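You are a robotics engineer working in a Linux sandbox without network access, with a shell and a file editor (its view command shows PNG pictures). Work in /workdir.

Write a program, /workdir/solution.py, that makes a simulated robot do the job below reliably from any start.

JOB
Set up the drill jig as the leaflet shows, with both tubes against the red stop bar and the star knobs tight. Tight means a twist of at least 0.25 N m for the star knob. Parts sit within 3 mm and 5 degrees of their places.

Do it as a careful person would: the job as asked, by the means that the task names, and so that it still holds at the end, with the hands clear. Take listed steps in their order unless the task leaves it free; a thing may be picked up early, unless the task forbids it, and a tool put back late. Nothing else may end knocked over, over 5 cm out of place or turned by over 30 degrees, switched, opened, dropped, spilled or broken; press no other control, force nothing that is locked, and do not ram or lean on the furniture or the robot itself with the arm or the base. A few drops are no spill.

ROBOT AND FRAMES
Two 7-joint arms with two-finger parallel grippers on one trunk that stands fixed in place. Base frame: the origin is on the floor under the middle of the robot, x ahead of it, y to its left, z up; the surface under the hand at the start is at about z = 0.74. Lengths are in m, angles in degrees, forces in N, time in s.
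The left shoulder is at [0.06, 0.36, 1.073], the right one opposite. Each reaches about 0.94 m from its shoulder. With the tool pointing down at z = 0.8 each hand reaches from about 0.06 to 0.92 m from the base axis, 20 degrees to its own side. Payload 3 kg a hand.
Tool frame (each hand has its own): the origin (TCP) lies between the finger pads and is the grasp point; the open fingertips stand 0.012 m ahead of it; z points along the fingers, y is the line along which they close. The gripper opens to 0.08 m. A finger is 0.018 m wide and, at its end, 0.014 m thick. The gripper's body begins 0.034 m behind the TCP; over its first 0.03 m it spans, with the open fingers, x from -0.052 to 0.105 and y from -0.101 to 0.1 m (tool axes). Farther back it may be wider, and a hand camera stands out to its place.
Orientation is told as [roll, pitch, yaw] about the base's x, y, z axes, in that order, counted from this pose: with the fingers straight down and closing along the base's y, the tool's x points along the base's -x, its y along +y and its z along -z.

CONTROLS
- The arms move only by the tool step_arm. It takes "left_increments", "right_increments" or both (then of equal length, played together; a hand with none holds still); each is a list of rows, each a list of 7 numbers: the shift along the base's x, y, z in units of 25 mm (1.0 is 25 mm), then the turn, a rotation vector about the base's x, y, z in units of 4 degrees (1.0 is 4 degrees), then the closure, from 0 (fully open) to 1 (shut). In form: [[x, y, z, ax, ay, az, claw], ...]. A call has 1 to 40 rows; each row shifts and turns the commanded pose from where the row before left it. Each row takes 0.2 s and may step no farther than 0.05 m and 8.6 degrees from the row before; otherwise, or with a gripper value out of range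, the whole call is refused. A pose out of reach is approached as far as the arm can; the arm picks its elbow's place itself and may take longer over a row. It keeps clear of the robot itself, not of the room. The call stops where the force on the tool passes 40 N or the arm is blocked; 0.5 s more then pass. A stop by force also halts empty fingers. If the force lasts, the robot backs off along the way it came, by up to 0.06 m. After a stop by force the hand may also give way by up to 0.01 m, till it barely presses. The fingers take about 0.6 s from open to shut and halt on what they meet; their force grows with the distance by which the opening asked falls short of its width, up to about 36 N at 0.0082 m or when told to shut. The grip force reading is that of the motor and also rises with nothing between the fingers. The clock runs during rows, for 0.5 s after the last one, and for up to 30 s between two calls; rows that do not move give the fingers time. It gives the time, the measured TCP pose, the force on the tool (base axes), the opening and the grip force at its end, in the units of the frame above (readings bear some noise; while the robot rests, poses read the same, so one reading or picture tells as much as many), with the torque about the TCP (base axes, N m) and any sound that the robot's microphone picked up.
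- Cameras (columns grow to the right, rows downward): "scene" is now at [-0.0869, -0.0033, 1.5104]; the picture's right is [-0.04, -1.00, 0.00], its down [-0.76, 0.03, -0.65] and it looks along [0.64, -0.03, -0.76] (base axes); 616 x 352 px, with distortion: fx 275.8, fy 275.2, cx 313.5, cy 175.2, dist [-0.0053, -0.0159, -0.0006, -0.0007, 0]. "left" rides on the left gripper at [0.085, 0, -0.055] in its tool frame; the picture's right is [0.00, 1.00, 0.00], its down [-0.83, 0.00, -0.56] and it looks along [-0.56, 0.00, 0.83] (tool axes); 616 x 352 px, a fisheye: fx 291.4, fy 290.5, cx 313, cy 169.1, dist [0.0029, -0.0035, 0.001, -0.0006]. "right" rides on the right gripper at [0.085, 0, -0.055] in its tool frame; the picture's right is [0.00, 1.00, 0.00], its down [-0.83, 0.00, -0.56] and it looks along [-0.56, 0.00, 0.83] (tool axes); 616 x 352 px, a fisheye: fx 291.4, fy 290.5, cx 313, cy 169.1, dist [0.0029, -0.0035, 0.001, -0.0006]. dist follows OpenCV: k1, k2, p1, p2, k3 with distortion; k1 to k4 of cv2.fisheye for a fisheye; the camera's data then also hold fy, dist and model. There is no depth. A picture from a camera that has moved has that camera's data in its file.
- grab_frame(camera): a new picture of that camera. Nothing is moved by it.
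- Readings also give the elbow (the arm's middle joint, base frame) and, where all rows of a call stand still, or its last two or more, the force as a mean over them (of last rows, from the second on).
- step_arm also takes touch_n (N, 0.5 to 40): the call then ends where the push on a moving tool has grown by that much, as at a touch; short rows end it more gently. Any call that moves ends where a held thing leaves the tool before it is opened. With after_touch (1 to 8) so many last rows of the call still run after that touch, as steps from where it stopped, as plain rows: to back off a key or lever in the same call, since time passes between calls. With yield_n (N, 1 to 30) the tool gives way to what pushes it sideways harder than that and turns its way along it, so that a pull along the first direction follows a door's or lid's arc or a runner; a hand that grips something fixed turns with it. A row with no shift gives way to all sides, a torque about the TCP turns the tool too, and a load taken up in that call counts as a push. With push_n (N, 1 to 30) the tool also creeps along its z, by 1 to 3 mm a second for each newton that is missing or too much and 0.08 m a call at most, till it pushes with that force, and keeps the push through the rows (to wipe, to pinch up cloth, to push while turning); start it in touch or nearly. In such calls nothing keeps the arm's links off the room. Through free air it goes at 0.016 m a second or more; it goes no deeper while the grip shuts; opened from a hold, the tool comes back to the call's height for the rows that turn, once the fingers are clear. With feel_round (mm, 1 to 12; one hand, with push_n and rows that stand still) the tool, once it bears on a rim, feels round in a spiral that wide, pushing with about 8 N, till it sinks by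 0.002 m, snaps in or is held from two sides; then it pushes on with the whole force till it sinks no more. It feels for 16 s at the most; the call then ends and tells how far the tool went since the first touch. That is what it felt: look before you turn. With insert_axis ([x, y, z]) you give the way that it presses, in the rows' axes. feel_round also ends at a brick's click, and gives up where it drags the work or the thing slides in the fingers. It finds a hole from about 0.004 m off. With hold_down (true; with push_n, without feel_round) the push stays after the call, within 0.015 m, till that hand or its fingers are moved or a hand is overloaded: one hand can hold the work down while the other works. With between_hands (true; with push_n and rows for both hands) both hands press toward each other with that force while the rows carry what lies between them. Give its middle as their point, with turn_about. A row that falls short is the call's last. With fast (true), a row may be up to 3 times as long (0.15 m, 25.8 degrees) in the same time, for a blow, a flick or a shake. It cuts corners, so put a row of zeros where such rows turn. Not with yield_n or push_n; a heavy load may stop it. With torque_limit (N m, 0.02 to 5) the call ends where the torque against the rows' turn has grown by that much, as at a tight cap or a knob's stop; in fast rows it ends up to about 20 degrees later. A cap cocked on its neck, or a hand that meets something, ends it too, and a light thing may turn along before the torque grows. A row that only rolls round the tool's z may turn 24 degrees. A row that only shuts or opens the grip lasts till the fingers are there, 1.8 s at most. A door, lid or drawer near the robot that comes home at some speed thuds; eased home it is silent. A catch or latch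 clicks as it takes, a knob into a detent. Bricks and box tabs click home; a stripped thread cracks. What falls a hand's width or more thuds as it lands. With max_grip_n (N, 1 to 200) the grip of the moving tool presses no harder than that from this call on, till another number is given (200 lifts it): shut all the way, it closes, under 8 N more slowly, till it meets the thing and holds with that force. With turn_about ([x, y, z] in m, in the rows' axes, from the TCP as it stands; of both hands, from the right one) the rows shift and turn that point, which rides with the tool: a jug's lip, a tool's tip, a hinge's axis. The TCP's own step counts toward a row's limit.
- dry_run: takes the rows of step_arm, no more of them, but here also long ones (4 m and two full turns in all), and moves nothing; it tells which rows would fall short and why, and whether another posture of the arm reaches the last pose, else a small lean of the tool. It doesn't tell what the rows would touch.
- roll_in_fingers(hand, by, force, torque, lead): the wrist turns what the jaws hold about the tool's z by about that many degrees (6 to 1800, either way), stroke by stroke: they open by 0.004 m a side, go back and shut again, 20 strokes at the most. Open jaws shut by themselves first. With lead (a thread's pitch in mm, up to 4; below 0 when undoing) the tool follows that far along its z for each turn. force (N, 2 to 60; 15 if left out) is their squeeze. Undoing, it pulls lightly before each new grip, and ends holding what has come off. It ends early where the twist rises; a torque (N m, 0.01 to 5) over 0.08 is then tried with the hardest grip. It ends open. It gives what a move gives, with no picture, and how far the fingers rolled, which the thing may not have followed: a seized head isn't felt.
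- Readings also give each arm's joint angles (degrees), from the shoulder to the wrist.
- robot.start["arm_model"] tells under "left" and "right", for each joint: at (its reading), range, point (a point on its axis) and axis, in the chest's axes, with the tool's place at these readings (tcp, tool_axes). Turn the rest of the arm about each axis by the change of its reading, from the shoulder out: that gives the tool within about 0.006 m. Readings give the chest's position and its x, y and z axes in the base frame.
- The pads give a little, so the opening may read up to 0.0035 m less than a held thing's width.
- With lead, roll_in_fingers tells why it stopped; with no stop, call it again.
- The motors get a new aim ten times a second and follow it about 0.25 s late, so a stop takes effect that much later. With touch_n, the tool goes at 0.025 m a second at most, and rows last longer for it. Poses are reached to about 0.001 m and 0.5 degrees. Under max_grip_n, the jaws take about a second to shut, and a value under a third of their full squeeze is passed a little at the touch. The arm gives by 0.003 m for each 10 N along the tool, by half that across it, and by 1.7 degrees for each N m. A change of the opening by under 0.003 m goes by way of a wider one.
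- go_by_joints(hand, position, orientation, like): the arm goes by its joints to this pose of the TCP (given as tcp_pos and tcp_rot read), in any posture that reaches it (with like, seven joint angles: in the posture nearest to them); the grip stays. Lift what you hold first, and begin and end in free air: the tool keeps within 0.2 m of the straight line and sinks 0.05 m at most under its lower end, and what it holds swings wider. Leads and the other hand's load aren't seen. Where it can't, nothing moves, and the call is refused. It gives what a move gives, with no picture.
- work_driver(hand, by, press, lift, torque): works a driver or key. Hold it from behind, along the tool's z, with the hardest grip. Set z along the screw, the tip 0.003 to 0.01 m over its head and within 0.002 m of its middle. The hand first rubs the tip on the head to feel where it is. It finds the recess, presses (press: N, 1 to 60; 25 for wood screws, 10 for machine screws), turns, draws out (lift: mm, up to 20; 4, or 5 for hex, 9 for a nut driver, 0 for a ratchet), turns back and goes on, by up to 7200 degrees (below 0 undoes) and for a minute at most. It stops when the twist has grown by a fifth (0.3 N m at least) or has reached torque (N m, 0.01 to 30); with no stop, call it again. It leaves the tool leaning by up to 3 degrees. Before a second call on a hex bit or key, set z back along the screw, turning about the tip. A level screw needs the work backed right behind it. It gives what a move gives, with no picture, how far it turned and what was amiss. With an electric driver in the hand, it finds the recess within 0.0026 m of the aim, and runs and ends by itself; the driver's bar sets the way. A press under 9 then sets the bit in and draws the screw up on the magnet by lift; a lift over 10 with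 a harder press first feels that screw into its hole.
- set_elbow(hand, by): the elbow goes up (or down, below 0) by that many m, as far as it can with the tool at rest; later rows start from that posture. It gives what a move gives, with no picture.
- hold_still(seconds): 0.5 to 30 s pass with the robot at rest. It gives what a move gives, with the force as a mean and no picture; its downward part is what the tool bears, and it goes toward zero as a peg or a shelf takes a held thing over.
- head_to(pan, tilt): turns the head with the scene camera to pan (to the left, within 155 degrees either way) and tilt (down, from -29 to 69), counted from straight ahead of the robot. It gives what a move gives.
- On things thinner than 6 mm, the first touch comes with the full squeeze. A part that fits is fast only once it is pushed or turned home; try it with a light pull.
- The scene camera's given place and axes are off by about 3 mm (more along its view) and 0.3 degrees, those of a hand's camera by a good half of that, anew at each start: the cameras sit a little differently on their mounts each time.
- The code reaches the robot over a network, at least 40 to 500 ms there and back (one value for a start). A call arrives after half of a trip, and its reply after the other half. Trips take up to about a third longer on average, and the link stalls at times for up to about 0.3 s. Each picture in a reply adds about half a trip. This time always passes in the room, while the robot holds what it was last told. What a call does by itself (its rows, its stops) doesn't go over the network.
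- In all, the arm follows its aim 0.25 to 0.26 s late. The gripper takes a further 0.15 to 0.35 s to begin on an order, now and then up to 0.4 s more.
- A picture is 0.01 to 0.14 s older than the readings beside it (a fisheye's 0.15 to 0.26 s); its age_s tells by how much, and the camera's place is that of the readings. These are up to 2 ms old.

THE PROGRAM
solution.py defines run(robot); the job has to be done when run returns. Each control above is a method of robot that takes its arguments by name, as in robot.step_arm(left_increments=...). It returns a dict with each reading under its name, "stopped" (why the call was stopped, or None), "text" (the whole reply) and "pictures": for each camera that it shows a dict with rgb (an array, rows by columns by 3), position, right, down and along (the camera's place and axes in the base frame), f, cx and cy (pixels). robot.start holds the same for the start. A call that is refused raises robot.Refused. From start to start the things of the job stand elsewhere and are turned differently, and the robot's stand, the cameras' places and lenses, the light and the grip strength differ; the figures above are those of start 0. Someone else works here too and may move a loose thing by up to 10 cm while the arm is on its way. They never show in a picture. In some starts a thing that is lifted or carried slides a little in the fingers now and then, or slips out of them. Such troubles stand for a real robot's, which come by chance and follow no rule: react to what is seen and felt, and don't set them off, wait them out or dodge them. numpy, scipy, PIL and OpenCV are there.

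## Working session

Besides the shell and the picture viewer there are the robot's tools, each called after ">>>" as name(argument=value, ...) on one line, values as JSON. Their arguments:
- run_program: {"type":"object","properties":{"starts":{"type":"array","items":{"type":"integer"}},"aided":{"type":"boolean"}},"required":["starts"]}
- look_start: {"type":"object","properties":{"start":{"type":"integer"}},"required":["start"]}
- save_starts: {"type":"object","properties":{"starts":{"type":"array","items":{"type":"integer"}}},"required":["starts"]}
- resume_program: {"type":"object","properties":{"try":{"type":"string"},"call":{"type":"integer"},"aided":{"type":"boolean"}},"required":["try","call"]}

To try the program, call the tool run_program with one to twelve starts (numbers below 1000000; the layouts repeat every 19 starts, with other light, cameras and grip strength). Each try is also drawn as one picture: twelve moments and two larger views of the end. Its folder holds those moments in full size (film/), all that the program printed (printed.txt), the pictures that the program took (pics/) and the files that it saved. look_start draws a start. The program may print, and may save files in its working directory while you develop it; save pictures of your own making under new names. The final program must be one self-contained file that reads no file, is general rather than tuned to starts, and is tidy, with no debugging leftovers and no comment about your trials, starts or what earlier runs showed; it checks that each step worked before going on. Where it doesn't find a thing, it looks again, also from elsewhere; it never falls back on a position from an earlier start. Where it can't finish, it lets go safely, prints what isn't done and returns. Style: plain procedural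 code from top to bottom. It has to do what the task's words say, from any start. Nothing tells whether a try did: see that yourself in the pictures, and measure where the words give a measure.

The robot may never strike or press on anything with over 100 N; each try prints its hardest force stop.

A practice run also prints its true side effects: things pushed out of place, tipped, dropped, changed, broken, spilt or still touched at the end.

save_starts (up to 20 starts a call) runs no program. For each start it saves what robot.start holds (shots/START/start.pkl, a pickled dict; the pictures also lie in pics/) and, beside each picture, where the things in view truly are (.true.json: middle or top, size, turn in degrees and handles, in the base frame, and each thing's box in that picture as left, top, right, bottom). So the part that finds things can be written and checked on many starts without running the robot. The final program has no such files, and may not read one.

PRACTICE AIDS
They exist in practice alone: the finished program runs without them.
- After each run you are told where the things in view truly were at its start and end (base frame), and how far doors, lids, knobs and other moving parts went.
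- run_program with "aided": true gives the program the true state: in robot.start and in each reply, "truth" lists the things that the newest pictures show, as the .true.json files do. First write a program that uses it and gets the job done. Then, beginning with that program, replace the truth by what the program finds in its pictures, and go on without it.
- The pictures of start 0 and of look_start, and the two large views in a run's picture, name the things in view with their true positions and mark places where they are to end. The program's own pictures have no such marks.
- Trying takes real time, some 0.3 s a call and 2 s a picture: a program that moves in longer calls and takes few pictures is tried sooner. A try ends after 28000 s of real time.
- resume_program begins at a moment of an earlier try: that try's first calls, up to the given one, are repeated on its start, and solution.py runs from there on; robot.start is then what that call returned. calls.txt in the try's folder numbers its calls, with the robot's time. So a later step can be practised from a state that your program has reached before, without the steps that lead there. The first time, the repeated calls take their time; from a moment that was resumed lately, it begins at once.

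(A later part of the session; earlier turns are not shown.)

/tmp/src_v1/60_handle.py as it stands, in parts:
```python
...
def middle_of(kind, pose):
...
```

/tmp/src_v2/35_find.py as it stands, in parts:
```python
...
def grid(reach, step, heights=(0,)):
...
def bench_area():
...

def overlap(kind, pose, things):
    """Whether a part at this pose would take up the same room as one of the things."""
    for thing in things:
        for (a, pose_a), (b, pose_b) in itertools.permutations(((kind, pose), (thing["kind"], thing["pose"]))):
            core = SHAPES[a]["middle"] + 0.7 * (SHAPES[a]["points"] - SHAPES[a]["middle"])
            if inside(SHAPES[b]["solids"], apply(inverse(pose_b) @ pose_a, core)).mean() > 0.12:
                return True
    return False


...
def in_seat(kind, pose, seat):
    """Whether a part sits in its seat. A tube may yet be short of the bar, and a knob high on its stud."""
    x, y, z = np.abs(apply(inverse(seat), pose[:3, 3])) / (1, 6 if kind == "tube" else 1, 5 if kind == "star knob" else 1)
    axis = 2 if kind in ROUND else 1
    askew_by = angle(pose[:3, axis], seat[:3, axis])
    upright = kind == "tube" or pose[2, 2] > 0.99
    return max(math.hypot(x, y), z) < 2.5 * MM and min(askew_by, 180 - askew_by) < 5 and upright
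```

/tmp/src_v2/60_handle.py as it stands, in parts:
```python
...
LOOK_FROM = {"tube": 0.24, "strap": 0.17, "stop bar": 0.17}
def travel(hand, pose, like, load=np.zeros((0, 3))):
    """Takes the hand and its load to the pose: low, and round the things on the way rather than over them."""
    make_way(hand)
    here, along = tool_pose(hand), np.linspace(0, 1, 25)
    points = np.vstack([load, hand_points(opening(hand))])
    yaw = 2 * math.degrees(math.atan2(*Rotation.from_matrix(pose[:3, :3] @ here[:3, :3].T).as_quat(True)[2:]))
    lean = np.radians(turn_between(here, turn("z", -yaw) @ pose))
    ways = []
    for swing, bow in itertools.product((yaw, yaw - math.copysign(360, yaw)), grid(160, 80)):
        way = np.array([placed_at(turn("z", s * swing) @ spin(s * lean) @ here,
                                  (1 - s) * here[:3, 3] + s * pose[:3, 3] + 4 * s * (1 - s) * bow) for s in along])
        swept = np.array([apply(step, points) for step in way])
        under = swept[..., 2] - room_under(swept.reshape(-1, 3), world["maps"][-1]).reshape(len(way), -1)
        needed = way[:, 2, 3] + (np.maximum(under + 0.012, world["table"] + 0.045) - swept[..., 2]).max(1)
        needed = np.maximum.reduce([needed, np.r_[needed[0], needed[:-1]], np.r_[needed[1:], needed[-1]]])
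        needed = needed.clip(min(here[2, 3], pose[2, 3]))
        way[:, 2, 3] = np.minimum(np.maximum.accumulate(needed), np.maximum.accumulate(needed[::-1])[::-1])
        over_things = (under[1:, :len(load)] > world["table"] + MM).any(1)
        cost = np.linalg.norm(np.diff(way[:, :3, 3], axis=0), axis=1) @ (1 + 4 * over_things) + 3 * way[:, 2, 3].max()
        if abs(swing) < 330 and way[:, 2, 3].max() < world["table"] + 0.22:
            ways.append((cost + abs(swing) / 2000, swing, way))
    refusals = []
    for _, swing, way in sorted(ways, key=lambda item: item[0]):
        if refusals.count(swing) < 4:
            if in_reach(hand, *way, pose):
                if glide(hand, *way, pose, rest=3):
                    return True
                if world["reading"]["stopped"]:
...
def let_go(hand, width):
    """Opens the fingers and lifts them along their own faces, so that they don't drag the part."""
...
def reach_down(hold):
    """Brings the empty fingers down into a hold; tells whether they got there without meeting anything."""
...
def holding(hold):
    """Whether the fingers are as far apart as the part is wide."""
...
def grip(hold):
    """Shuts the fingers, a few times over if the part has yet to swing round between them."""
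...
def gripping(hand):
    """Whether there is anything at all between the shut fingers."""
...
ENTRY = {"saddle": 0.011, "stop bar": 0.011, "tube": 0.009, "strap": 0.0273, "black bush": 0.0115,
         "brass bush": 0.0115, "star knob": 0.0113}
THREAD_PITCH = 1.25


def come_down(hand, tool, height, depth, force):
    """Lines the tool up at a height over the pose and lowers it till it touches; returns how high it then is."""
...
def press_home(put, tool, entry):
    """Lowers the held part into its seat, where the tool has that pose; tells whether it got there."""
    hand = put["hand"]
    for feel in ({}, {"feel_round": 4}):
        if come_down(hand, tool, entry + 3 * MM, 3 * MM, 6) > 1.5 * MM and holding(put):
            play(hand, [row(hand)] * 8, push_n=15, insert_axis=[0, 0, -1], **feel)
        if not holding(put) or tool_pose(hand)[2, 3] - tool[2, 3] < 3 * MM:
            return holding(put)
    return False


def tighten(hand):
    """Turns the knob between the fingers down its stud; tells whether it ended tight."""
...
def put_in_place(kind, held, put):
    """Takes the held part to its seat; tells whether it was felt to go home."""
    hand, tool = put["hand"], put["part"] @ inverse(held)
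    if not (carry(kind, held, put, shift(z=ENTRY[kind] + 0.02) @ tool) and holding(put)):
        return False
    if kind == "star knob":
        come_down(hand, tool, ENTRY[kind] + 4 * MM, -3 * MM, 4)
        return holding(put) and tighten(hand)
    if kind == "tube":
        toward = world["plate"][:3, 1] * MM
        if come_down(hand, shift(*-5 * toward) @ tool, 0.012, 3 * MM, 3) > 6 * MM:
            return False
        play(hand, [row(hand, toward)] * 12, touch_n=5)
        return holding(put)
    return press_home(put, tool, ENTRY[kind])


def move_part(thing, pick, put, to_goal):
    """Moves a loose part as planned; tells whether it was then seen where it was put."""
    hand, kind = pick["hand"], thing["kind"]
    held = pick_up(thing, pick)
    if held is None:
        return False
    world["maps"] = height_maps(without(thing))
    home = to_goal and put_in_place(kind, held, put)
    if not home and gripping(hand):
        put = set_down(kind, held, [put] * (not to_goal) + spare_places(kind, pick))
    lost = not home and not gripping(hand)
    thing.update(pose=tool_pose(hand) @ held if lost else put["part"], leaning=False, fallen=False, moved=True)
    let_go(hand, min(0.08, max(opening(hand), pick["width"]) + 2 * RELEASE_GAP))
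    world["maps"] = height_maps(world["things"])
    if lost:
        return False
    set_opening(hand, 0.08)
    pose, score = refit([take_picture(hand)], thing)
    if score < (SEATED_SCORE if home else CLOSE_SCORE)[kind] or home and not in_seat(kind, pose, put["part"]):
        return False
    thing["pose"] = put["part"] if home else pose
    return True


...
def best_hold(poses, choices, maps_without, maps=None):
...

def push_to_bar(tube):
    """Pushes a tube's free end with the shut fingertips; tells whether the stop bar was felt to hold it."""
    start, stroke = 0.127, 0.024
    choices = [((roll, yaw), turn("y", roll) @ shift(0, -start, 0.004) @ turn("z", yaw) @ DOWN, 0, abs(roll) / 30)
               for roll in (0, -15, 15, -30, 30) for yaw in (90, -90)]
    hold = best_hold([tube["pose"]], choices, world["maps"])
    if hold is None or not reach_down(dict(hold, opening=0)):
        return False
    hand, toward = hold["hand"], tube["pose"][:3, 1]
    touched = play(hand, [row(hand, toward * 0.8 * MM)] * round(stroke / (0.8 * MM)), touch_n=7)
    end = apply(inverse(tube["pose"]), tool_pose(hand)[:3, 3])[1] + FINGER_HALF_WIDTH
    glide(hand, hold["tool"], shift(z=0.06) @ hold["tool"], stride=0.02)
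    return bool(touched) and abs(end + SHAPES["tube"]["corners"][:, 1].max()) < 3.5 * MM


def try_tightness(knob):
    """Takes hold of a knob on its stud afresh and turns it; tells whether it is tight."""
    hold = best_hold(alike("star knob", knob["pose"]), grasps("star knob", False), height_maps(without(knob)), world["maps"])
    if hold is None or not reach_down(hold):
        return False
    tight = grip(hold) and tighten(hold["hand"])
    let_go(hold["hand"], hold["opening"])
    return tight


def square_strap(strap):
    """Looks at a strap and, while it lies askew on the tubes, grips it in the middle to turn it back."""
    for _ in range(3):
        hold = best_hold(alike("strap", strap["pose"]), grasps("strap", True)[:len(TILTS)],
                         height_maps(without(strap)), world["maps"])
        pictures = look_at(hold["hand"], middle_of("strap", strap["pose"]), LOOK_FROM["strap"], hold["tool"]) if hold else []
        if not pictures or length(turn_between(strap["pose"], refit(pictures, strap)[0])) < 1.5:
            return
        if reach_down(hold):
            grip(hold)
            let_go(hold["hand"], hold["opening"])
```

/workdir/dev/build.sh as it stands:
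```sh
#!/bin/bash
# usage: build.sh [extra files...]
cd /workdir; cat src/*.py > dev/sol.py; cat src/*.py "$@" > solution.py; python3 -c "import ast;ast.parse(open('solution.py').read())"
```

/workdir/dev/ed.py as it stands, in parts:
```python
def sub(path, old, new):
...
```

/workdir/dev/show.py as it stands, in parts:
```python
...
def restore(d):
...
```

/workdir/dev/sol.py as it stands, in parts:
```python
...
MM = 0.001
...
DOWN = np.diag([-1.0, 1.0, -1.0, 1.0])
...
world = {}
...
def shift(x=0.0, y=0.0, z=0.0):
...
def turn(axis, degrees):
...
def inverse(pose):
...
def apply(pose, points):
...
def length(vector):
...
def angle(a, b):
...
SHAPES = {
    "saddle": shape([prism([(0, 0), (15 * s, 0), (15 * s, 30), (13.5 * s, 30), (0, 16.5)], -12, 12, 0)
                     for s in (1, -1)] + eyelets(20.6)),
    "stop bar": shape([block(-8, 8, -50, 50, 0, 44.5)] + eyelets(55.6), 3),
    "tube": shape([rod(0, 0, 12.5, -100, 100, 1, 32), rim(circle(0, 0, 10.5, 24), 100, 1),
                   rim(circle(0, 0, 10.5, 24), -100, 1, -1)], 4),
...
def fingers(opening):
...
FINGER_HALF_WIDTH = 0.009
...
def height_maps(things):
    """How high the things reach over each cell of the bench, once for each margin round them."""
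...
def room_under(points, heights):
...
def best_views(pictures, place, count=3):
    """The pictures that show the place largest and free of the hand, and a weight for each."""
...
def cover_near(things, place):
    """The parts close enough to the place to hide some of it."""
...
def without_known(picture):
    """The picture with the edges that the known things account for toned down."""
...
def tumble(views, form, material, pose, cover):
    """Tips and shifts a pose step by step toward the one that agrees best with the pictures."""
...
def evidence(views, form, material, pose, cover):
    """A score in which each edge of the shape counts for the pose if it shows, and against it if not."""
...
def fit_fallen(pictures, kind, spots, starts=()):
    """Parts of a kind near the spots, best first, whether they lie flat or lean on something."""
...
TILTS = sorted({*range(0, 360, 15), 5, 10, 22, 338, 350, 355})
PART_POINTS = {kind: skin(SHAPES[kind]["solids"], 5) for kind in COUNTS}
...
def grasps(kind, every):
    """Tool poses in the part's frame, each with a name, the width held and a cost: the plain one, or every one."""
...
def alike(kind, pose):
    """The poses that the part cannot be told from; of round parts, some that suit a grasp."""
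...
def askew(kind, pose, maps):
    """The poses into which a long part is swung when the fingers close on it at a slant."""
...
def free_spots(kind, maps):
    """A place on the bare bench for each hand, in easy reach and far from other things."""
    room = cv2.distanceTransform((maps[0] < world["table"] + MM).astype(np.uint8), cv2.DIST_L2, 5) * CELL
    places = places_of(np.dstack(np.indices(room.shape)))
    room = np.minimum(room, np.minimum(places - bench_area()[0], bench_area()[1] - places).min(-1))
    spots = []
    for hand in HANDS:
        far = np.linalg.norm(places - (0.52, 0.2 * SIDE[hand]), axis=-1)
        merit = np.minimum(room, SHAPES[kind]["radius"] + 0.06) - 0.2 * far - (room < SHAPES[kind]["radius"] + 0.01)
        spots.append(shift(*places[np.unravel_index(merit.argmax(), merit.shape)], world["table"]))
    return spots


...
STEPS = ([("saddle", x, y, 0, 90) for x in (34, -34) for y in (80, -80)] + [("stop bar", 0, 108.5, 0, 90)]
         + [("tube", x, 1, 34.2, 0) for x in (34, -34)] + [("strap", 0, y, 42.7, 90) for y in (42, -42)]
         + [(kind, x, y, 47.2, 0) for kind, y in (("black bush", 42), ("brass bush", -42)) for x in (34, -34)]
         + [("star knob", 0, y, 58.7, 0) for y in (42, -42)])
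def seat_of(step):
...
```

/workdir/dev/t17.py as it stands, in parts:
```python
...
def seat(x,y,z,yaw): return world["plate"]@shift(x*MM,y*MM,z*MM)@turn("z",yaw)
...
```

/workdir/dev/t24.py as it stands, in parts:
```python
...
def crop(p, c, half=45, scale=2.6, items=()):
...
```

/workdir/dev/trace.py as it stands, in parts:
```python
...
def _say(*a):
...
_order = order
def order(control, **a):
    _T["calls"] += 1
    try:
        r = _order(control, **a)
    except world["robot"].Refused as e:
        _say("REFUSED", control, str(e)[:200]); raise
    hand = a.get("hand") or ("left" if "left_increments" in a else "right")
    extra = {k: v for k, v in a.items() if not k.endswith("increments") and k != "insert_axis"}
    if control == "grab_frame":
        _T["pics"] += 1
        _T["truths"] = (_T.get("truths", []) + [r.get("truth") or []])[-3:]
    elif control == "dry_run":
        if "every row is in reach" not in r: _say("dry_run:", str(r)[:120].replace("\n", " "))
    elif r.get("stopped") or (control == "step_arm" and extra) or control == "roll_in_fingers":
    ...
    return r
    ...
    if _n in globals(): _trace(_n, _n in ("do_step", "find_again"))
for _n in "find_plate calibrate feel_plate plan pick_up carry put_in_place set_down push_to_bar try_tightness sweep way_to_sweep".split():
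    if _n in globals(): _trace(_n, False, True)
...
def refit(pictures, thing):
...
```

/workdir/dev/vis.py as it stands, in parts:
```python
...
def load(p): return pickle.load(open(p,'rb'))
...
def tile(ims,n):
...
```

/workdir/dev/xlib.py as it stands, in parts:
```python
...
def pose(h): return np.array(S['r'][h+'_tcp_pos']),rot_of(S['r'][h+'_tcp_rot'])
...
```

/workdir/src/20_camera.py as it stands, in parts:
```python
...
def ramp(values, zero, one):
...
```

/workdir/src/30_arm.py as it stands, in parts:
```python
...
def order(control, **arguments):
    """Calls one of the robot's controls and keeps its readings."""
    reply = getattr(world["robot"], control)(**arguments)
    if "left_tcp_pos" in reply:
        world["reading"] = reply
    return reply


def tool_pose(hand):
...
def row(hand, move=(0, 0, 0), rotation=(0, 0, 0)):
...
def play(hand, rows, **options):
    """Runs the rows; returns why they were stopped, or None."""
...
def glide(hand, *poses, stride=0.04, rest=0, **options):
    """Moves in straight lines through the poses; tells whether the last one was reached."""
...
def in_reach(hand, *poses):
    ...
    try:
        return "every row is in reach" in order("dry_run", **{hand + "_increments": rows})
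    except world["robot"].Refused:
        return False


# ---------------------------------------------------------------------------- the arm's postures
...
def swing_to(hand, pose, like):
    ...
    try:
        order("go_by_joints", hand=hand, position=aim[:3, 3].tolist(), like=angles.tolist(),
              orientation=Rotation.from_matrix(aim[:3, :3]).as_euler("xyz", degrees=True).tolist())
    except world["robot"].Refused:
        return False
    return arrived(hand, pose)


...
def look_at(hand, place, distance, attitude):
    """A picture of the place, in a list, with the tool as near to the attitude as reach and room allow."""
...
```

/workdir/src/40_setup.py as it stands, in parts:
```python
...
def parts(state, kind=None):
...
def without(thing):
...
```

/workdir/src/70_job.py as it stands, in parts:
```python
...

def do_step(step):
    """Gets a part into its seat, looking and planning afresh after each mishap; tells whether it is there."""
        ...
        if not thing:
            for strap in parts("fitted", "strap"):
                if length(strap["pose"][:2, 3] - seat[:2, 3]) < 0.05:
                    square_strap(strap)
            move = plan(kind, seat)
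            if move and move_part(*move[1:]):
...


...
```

View /workdir/my/edge.png

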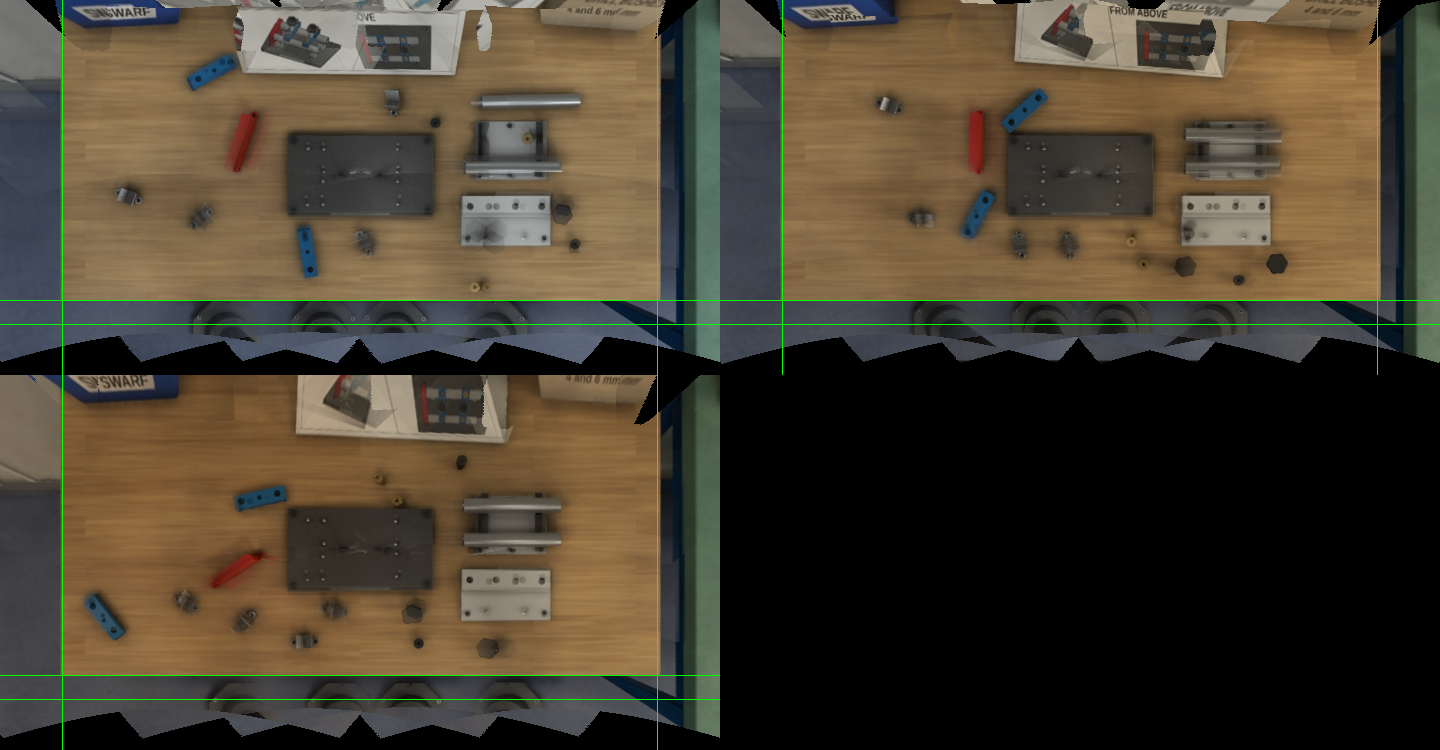

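```bash
cd /workdir/dev && python3 - <<'EOF'
from ed import sub
# refusals become stops
sub('30_arm.py', '''    """Calls one of the robot's controls and keeps its readings."""
    reply = getattr(world["robot"], control)(**arguments)
''', '''    """Calls one of the robot's controls and keeps its readings. A refusal counts as a stop."""
    try:
        reply = getattr(world["robot"], control)(**arguments)
    except world["robot"].Refused as refusal:
        return {"stopped": f"refused: {refusal}"}
''')
sub('30_arm.py', '''    try:
        return "every row is in reach" in order("dry_run", **{hand + "_increments": rows})
    except world["robot"].Refused:
        return False
''', '''    return "every row is in reach" in order("dry_run", **{hand + "_increments": rows})
''')
sub('30_arm.py', '''    try:
        order("go_by_joints", hand=hand, position=aim[:3, 3].tolist(), like=angles.tolist(),
              orientation=Rotation.from_matrix(aim[:3, :3]).as_euler("xyz", degrees=True).tolist())
    except world["robot"].Refused:
        return False
''', '''    order("go_by_joints", hand=hand, position=aim[:3, 3].tolist(), like=angles.tolist(),
          orientation=Rotation.from_matrix(aim[:3, :3]).as_euler("xyz", degrees=True).tolist())
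''')
sub('/workdir/dev/trace.py', '''    try:
        r = _order(control, **a)
    except world["robot"].Refused as e:
        _say("REFUSED", control, str(e)[:200]); raise
''', '''    r = _order(control, **a)
    if str(r.get("stopped")).startswith("refused"):
        _say("REFUSED", control, r["stopped"][:200]); return r
''')
# edges of the bench
sub('35_find.py', '''def overlap(kind''', '''def from_edge(places):
    """How far the places lie from the bench's open edges, at its front and sides."""
    low, high = bench_area()
    return np.minimum((places[..., :2] - low).min(-1), high[1] - places[..., 1])


def overlap(kind''')
sub('60_handle.py', '''    """Takes the hand and its load to the pose: low, and round the things on the way rather than over them."""''',
 '''    """Takes the hand and its load to the pose: low, clear of the bench's edges, and round things rather than over."""''')
sub('60_handle.py', '''        over_things = (under[1:, :len(load)] > world["table"] + MM).any(1)
        cost = np.linalg.norm(np.diff(way[:, :3, 3], axis=0), axis=1) @ (1 + 4 * over_things) + 3 * way[:, 2, 3].max()
''', '''        risk = 1 + 4 * (under[1:, :len(load)] > world["table"] + MM).any(1) + 12 * ramp(from_edge(way[1:, :3, 3]), 0.14, 0.04)
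        cost = np.linalg.norm(np.diff(way[:, :3, 3], axis=0), axis=1) @ risk + 3 * way[:, 2, 3].max()
''')
sub('60_handle.py', 'grid(160, 80))', 'grid(150, 50))')
# slides
sub('60_handle.py', '''THREAD_PITCH = 1.25
''', '''THREAD_PITCH = 1.25
# How far a part may have slid down between the fingers.
SLIDE = 0.007
''')
sub('60_handle.py', '''        if come_down(hand, tool, entry + 3 * MM, 3 * MM, 6) > 1.5 * MM and holding(put):''', '''        if come_down(hand, tool, entry + SLIDE, 3 * MM, 6) > 1.5 * MM and holding(put):''')
sub('60_handle.py', '''tool_pose(hand)[2, 3] - tool[2, 3] < 3 * MM:
            return holding(put)''', '''tool_pose(hand)[2, 3] - tool[2, 3] < SLIDE:
            return holding(put)''')
sub('60_handle.py', '''        come_down(hand, tool, ENTRY[kind] + 4 * MM, -3 * MM, 4)
        return holding(put) and tighten(hand)
    if kind == "tube":
        toward = world["plate"][:3, 1] * MM
        if come_down(hand, shift(*-5 * toward) @ tool, 0.012, 3 * MM, 3) > 6 * MM:
            return False
        play(hand, [row(hand, toward)] * 12, touch_n=5)
        return holding(put)
''', '''        come_down(hand, tool, ENTRY[kind] + SLIDE, -3 * MM, 4)
        return holding(put) and tighten(hand)
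    if kind == "tube":
        short = shift(*-5 * MM * world["plate"][:3, 1]) @ tool
        return come_down(hand, short, ENTRY[kind] + SLIDE, 3 * MM, 3) < SLIDE + 2 * MM and holding(put)
''')
sub('60_handle.py', '''    lost = not home and not gripping(hand)
''', '''    lost = not home and not gripping(hand)
    high = home and tool_pose(hand)[2, 3] - put["tool"][2, 3] > 3 * MM
''')
sub('60_handle.py', '''    if lost:
        return False
    set_opening''', '''    if lost or high:
        return False
    set_opening''')
s = open('/workdir/src/60_handle.py').read()
a, b, c = s.index('def push_to_bar'), s.index('def try_tightness'), s.index('def square_strap')
s = s[:a] + '''def push_to_bar(tube):
    """Pushes a tube's free end with the shut fingertips until it bears on the stop bar; tells whether it got there.

    The bar stands loosely on its pins and would tip before it could be felt, so the push is measured instead.
    """
    choices = [((roll, yaw), turn("y", roll) @ shift(0, -0.127, 0.004) @ turn("z", yaw) @ DOWN, 0, abs(roll) / 30)
               for roll in (0, -15, 15, -30, 30) for yaw in (90, -90)]
    hold = best_hold([tube["pose"]], choices, world["maps"])
    if hold is None or not reach_down(dict(hold, opening=0)):
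        return False
    hand, toward = hold["hand"], tube["pose"][:3, 1]
    goal = tube["pose"][:3, 3] - (SHAPES["tube"]["corners"][:, 1].max() + FINGER_HALF_WIDTH - 0.6 * MM) * toward
    blocked = None
    for _ in range(10):
        short = (goal - tool_pose(hand)[:3, 3]) @ toward
        if blocked or short < 0.3 * MM:
            break
        stroke = max(short - 2.5 * MM, 0.5 * short)
        count = math.ceil(stroke / (2 * MM))
        blocked = play(hand, [row(hand, toward * stroke / count)] * count + [row(hand)], touch_n=10)
    glide(hand, hold["tool"], shift(z=0.06) @ hold["tool"], stride=0.02)
    return short < 1.5 * MM


''' + s[b:c] + '''def square_up(thing):
    """Looks at a fitted part and, while it sits askew, grips it in the middle to set it right; tells whether it is."""
    kind, corners = thing["kind"], SHAPES[thing["kind"]]["corners"]
    hold = best_hold(alike(kind, thing["pose"]), grasps(kind, True)[:len(TILTS)], height_maps(without(thing)), world["maps"])
    for _ in range(3):
        pictures = look_at(hold["hand"], middle_of(kind, thing["pose"]), LOOK_FROM[kind], hold["tool"]) if hold else []
        if not pictures:
            break
        if np.linalg.norm(apply(refit(pictures, thing)[0], corners) - apply(thing["pose"], corners), axis=1).max() < 1.8 * MM:
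            return True
        if reach_down(hold):
            grip(hold)
            let_go(hold["hand"], hold["opening"])
    return False


'''
open('/workdir/src/60_handle.py', 'w').write(s)
sub('70_job.py', '''def do_step(step):''', '''def make_ready(kind, seat):
    """Sets right what the part is to be put on, and the tubes and the bar before they are clamped."""
    if kind == "star knob" and not parts("fitted", kind):
        for tube in parts("fitted", "tube"):
            push_to_bar(tube)
    if kind in ("strap", "star knob") and not parts("fitted", kind):
        square_up(parts("fitted", "stop bar")[0])
    for strap in parts("fitted", "strap"):
        if length(strap["pose"][:2, 3] - seat[:2, 3]) < 0.05:
            square_up(strap)


def do_step(step):''')
sub('70_job.py', '''            for strap in parts("fitted", "strap"):
                if length(strap["pose"][:2, 3] - seat[:2, 3]) < 0.05:
                    square_strap(strap)
''', '''            make_ready(kind, seat)
''')
sub('35_find.py', '''    """Whether a part sits in its seat. A tube may yet be short of the bar, and a knob high on its stud."""
    x, y, z = np.abs(apply(inverse(seat), pose[:3, 3])) / (1, 6 if kind == "tube" else 1, 5 if kind == "star knob" else 1)
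''', '''    """Whether a part sits in its seat.

    A tube may yet be short of the bar, a knob high on its stud, and the strap that holds a bush askew.
    """
    slack = {"tube": (1, 6, 1), "star knob": (1, 1, 5), "black bush": (1, 1.7, 1), "brass bush": (1, 1.7, 1)}
    x, y, z = np.abs(apply(inverse(seat), pose[:3, 3])) / slack.get(kind, 1)
''')
sub('/workdir/dev/trace.py', 'push_to_bar try_tightness', 'push_to_bar square_up try_tightness')
EOF
grep -n "yaw in range(0, 360, 15 if kind in ROUND" ../src/*.py; sed -n 1,30p t23.py
```

```text
../src/50_plan.py:44:    return [pose @ turn("z", yaw) for yaw in range(0, 360, 15 if kind in ROUND else 180)]
import sys, glob, pickle, time, numpy as np
import sol as S
from show import restore
def truth_of(d):
    kind=d['kind']; others=d['world']['things']
    near=[t for t in d['truth'] if kind.split()[-1] in t['name'].split()[-1] and not any(S.length(S.middle_of(o['kind'],o['pose'])-t['centre'])<0.008 for o in others)]
    place = d['place'] if 'place' in d else np.r_[(d['area'][0]+d['area'][1])/2,0.76]
    return min(near,key=lambda t:S.length(np.array(t['centre'][:2])-place[:2])) if near else None, place
FILES=sorted(glob.glob('../runs/021_*/drop_*.pkl'))+['../runs/020_start32/find_169.pkl','../runs/020_start52/find_264.pkl','../runs/020_start34/find_730.pkl']
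if __name__=='__main__':
  for i,f in enumerate(FILES):
    if i%2!=int(sys.argv[1]): continue
    d=pickle.load(open(f,'rb')); pics=restore(d); tr,place=truth_of(d); kind=d['kind']
    others=[t for t in S.world['things']]
    t0=time.time()
    found=S.find_parts(pics,kind,1,(place[:2]-0.2,place[:2]+0.2),others) if pics else []
    loc=S.apply(S.inverse(S.world['plate']),np.array(tr['centre']))*1000 if tr else None
    print(i,f[12:],kind,len(pics),'true',None if tr is None else (np.round(loc).tolist(),tr['tilt']),'found',[(round(t['score'],2),round(S.length(S.middle_of(kind,t['pose'])-tr['centre'])*1000,1) if tr else None, round(S.angle(t['pose'][:3,2],(0,0,1)))) for t in found],'%.0fs'%(time.time()-t0),flush=True)
```

```bash
cd /workdir/dev && python3 - <<'EOF'
from ed import sub
sub('60_handle.py', '''        risk = 1 + 4 * (under[1:, :len(load)] > world["table"] + MM).any(1) + 12 * ramp(from_edge(way[1:, :3, 3]), 0.14, 0.04)
''', '''        risk = 1 + 4 * (under[1:, :len(load)] > world["table"] + MM).any(1)
        risk = risk + 12 * bool(len(load)) * ramp(from_edge(way[1:, :3, 3]), 0.14, 0.04)
''')
sub('50_plan.py', '''    room = np.minimum(room, np.minimum(places - bench_area()[0], bench_area()[1] - places).min(-1))
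''', '''    room = np.minimum(room, from_edge(places) - 0.05)
''')
EOF
./build.sh; cat > t38.py <<'EOF'
import sys, pickle, time, numpy as np, cv2
from sol import *
import sol as S
from show import restore
from t24 import crop
from vis import tile
d = pickle.load(open('../runs/024_start71/hunt_607.pkl', 'rb')); pics = restore(d)
seat = seat_of(STEPS[13]); kind = 'star knob'
tr = [t for t in d['truth'] if 'knob' in t['name']][0]; print(tr)
t0 = time.time()
found = fit_fallen(pics, kind, [seat[:2, 3]], [shift(z=h * ENTRY[kind]) @ seat for h in (0.4, 1)])
print([(round(t['score'], 2), round(length(middle_of(kind, t['pose']) - tr['centre']) * 1000, 1), round(angle(t['pose'][:3, 2], (0, 0, 1)))) for t in found], time.time() - t0)
pp = [without_known(p) for p in pics]; form = SHAPES[kind]
views, cover = best_views(pp, seat[:3, 3]), cover_near(world['things'], seat[:2, 3])
for h in (0.4, 1):
    pose = tumble(views, form, 'not wood', shift(z=h * ENTRY[kind]) @ seat, cover)
    print(h, evidence(views, form, 'not wood', pose, cover), length(middle_of(kind, pose) - tr['centre']) * 1000, angle(pose[:3, 2], (0, 0, 1)), overlap(kind, pose, world['things']), room_under(apply(pose, PART_POINTS[kind]), height_maps(world['things'])[1]).min())
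cv2.imwrite('../my/perch.png', tile([crop(p, tr['centre'], 60, 3, [(kind, pose, (0, 255, 0))] * k) for k in (0, 1) for p in pics], 3))
EOF
OMP_NUM_THREADS=1 python3 t38.py
```

```text
{'name': 'star knob', 'centre': [0.613, 0.139, 0.837], 'size': [0.037, 0.037, 0.037], 'yaw': -22.0, 'tilt': 28, 'foot_top_z': [0.808, 0.866]}
[(np.float64(0.18), 2.1, 29), (np.float64(0.14), 64.5, 0)] 10.829898118972778
0.4 0.2570450677958843 1.6942124008224473 30.59893688500261 False -0.007002978349246236
1 -0.08281638596164592 21.07438612100107 48.67955430095025 False 0.02168630093872692
```

View /workdir/my/perch.png

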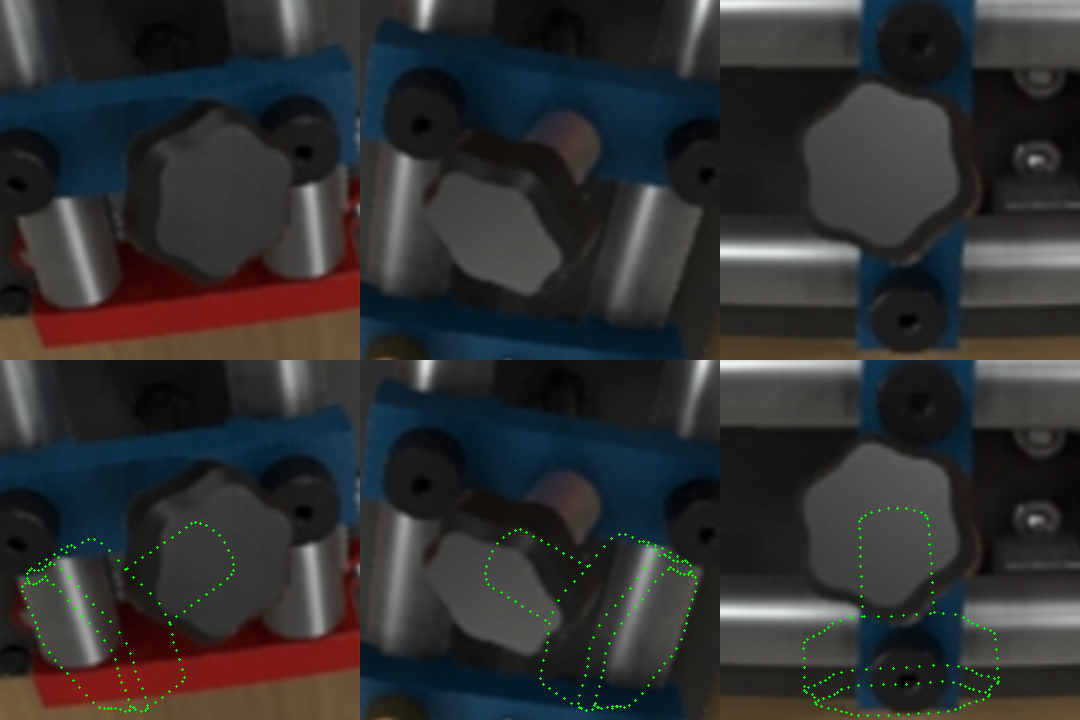

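```bash
cd /workdir && ls && wc -l src/*.py && ls dev && ls runs | tail -30
```

```text
dev
my
pics
runs
shots
solution.py
src
start0
  281 src/10_geometry.py
  222 src/20_camera.py
   57 src/25_room.py
  234 src/30_arm.py
  252 src/35_find.py
   92 src/37_hunt.py
  179 src/40_setup.py
  262 src/50_plan.py
  302 src/60_handle.py
  103 src/70_job.py
 1984 total
both.sh
build.sh
cal3.pkl
data.py
drop.py
ed.py
exp_survey.py
fit.py
gather.py
hunt_dev.py
mkdrop.sh
odd.sh
resume.py
run14.sh
show.py
slips.py
sol.py
t1.py
t10.py
t11.py
t12.py
t13.py
t14.py
t15.py
t16.py
t17.py
t18.py
t19.py
t2.py
t20.py
t21.py
t22.py
t23.py
t24.py
t25.py
t26.py
t27.py
t28.py
t29.py
t3.py
t30.py
t31.py
t32.py
t33.py
t34.py
t35.py
t36.py
t37.py
t38.py
t4.py
t5.py
t6.py
t7.py
t8.py
t9.py
trace.py
vis.py
xlib.py
021_start27
021_start31
021_start34
021_start35
021_start44
022_start39
022_start43
022_start45
022_start47
022_start48
022_start49
023_start39
024_start58
024_start62
024_start64
024_start66
024_start67
024_start68
024_start70
024_start71
024_start72
024_start73
024_start74
024_start75
025_start62
025_start67
025_start68
025_start71
025_start72
025_start75
```

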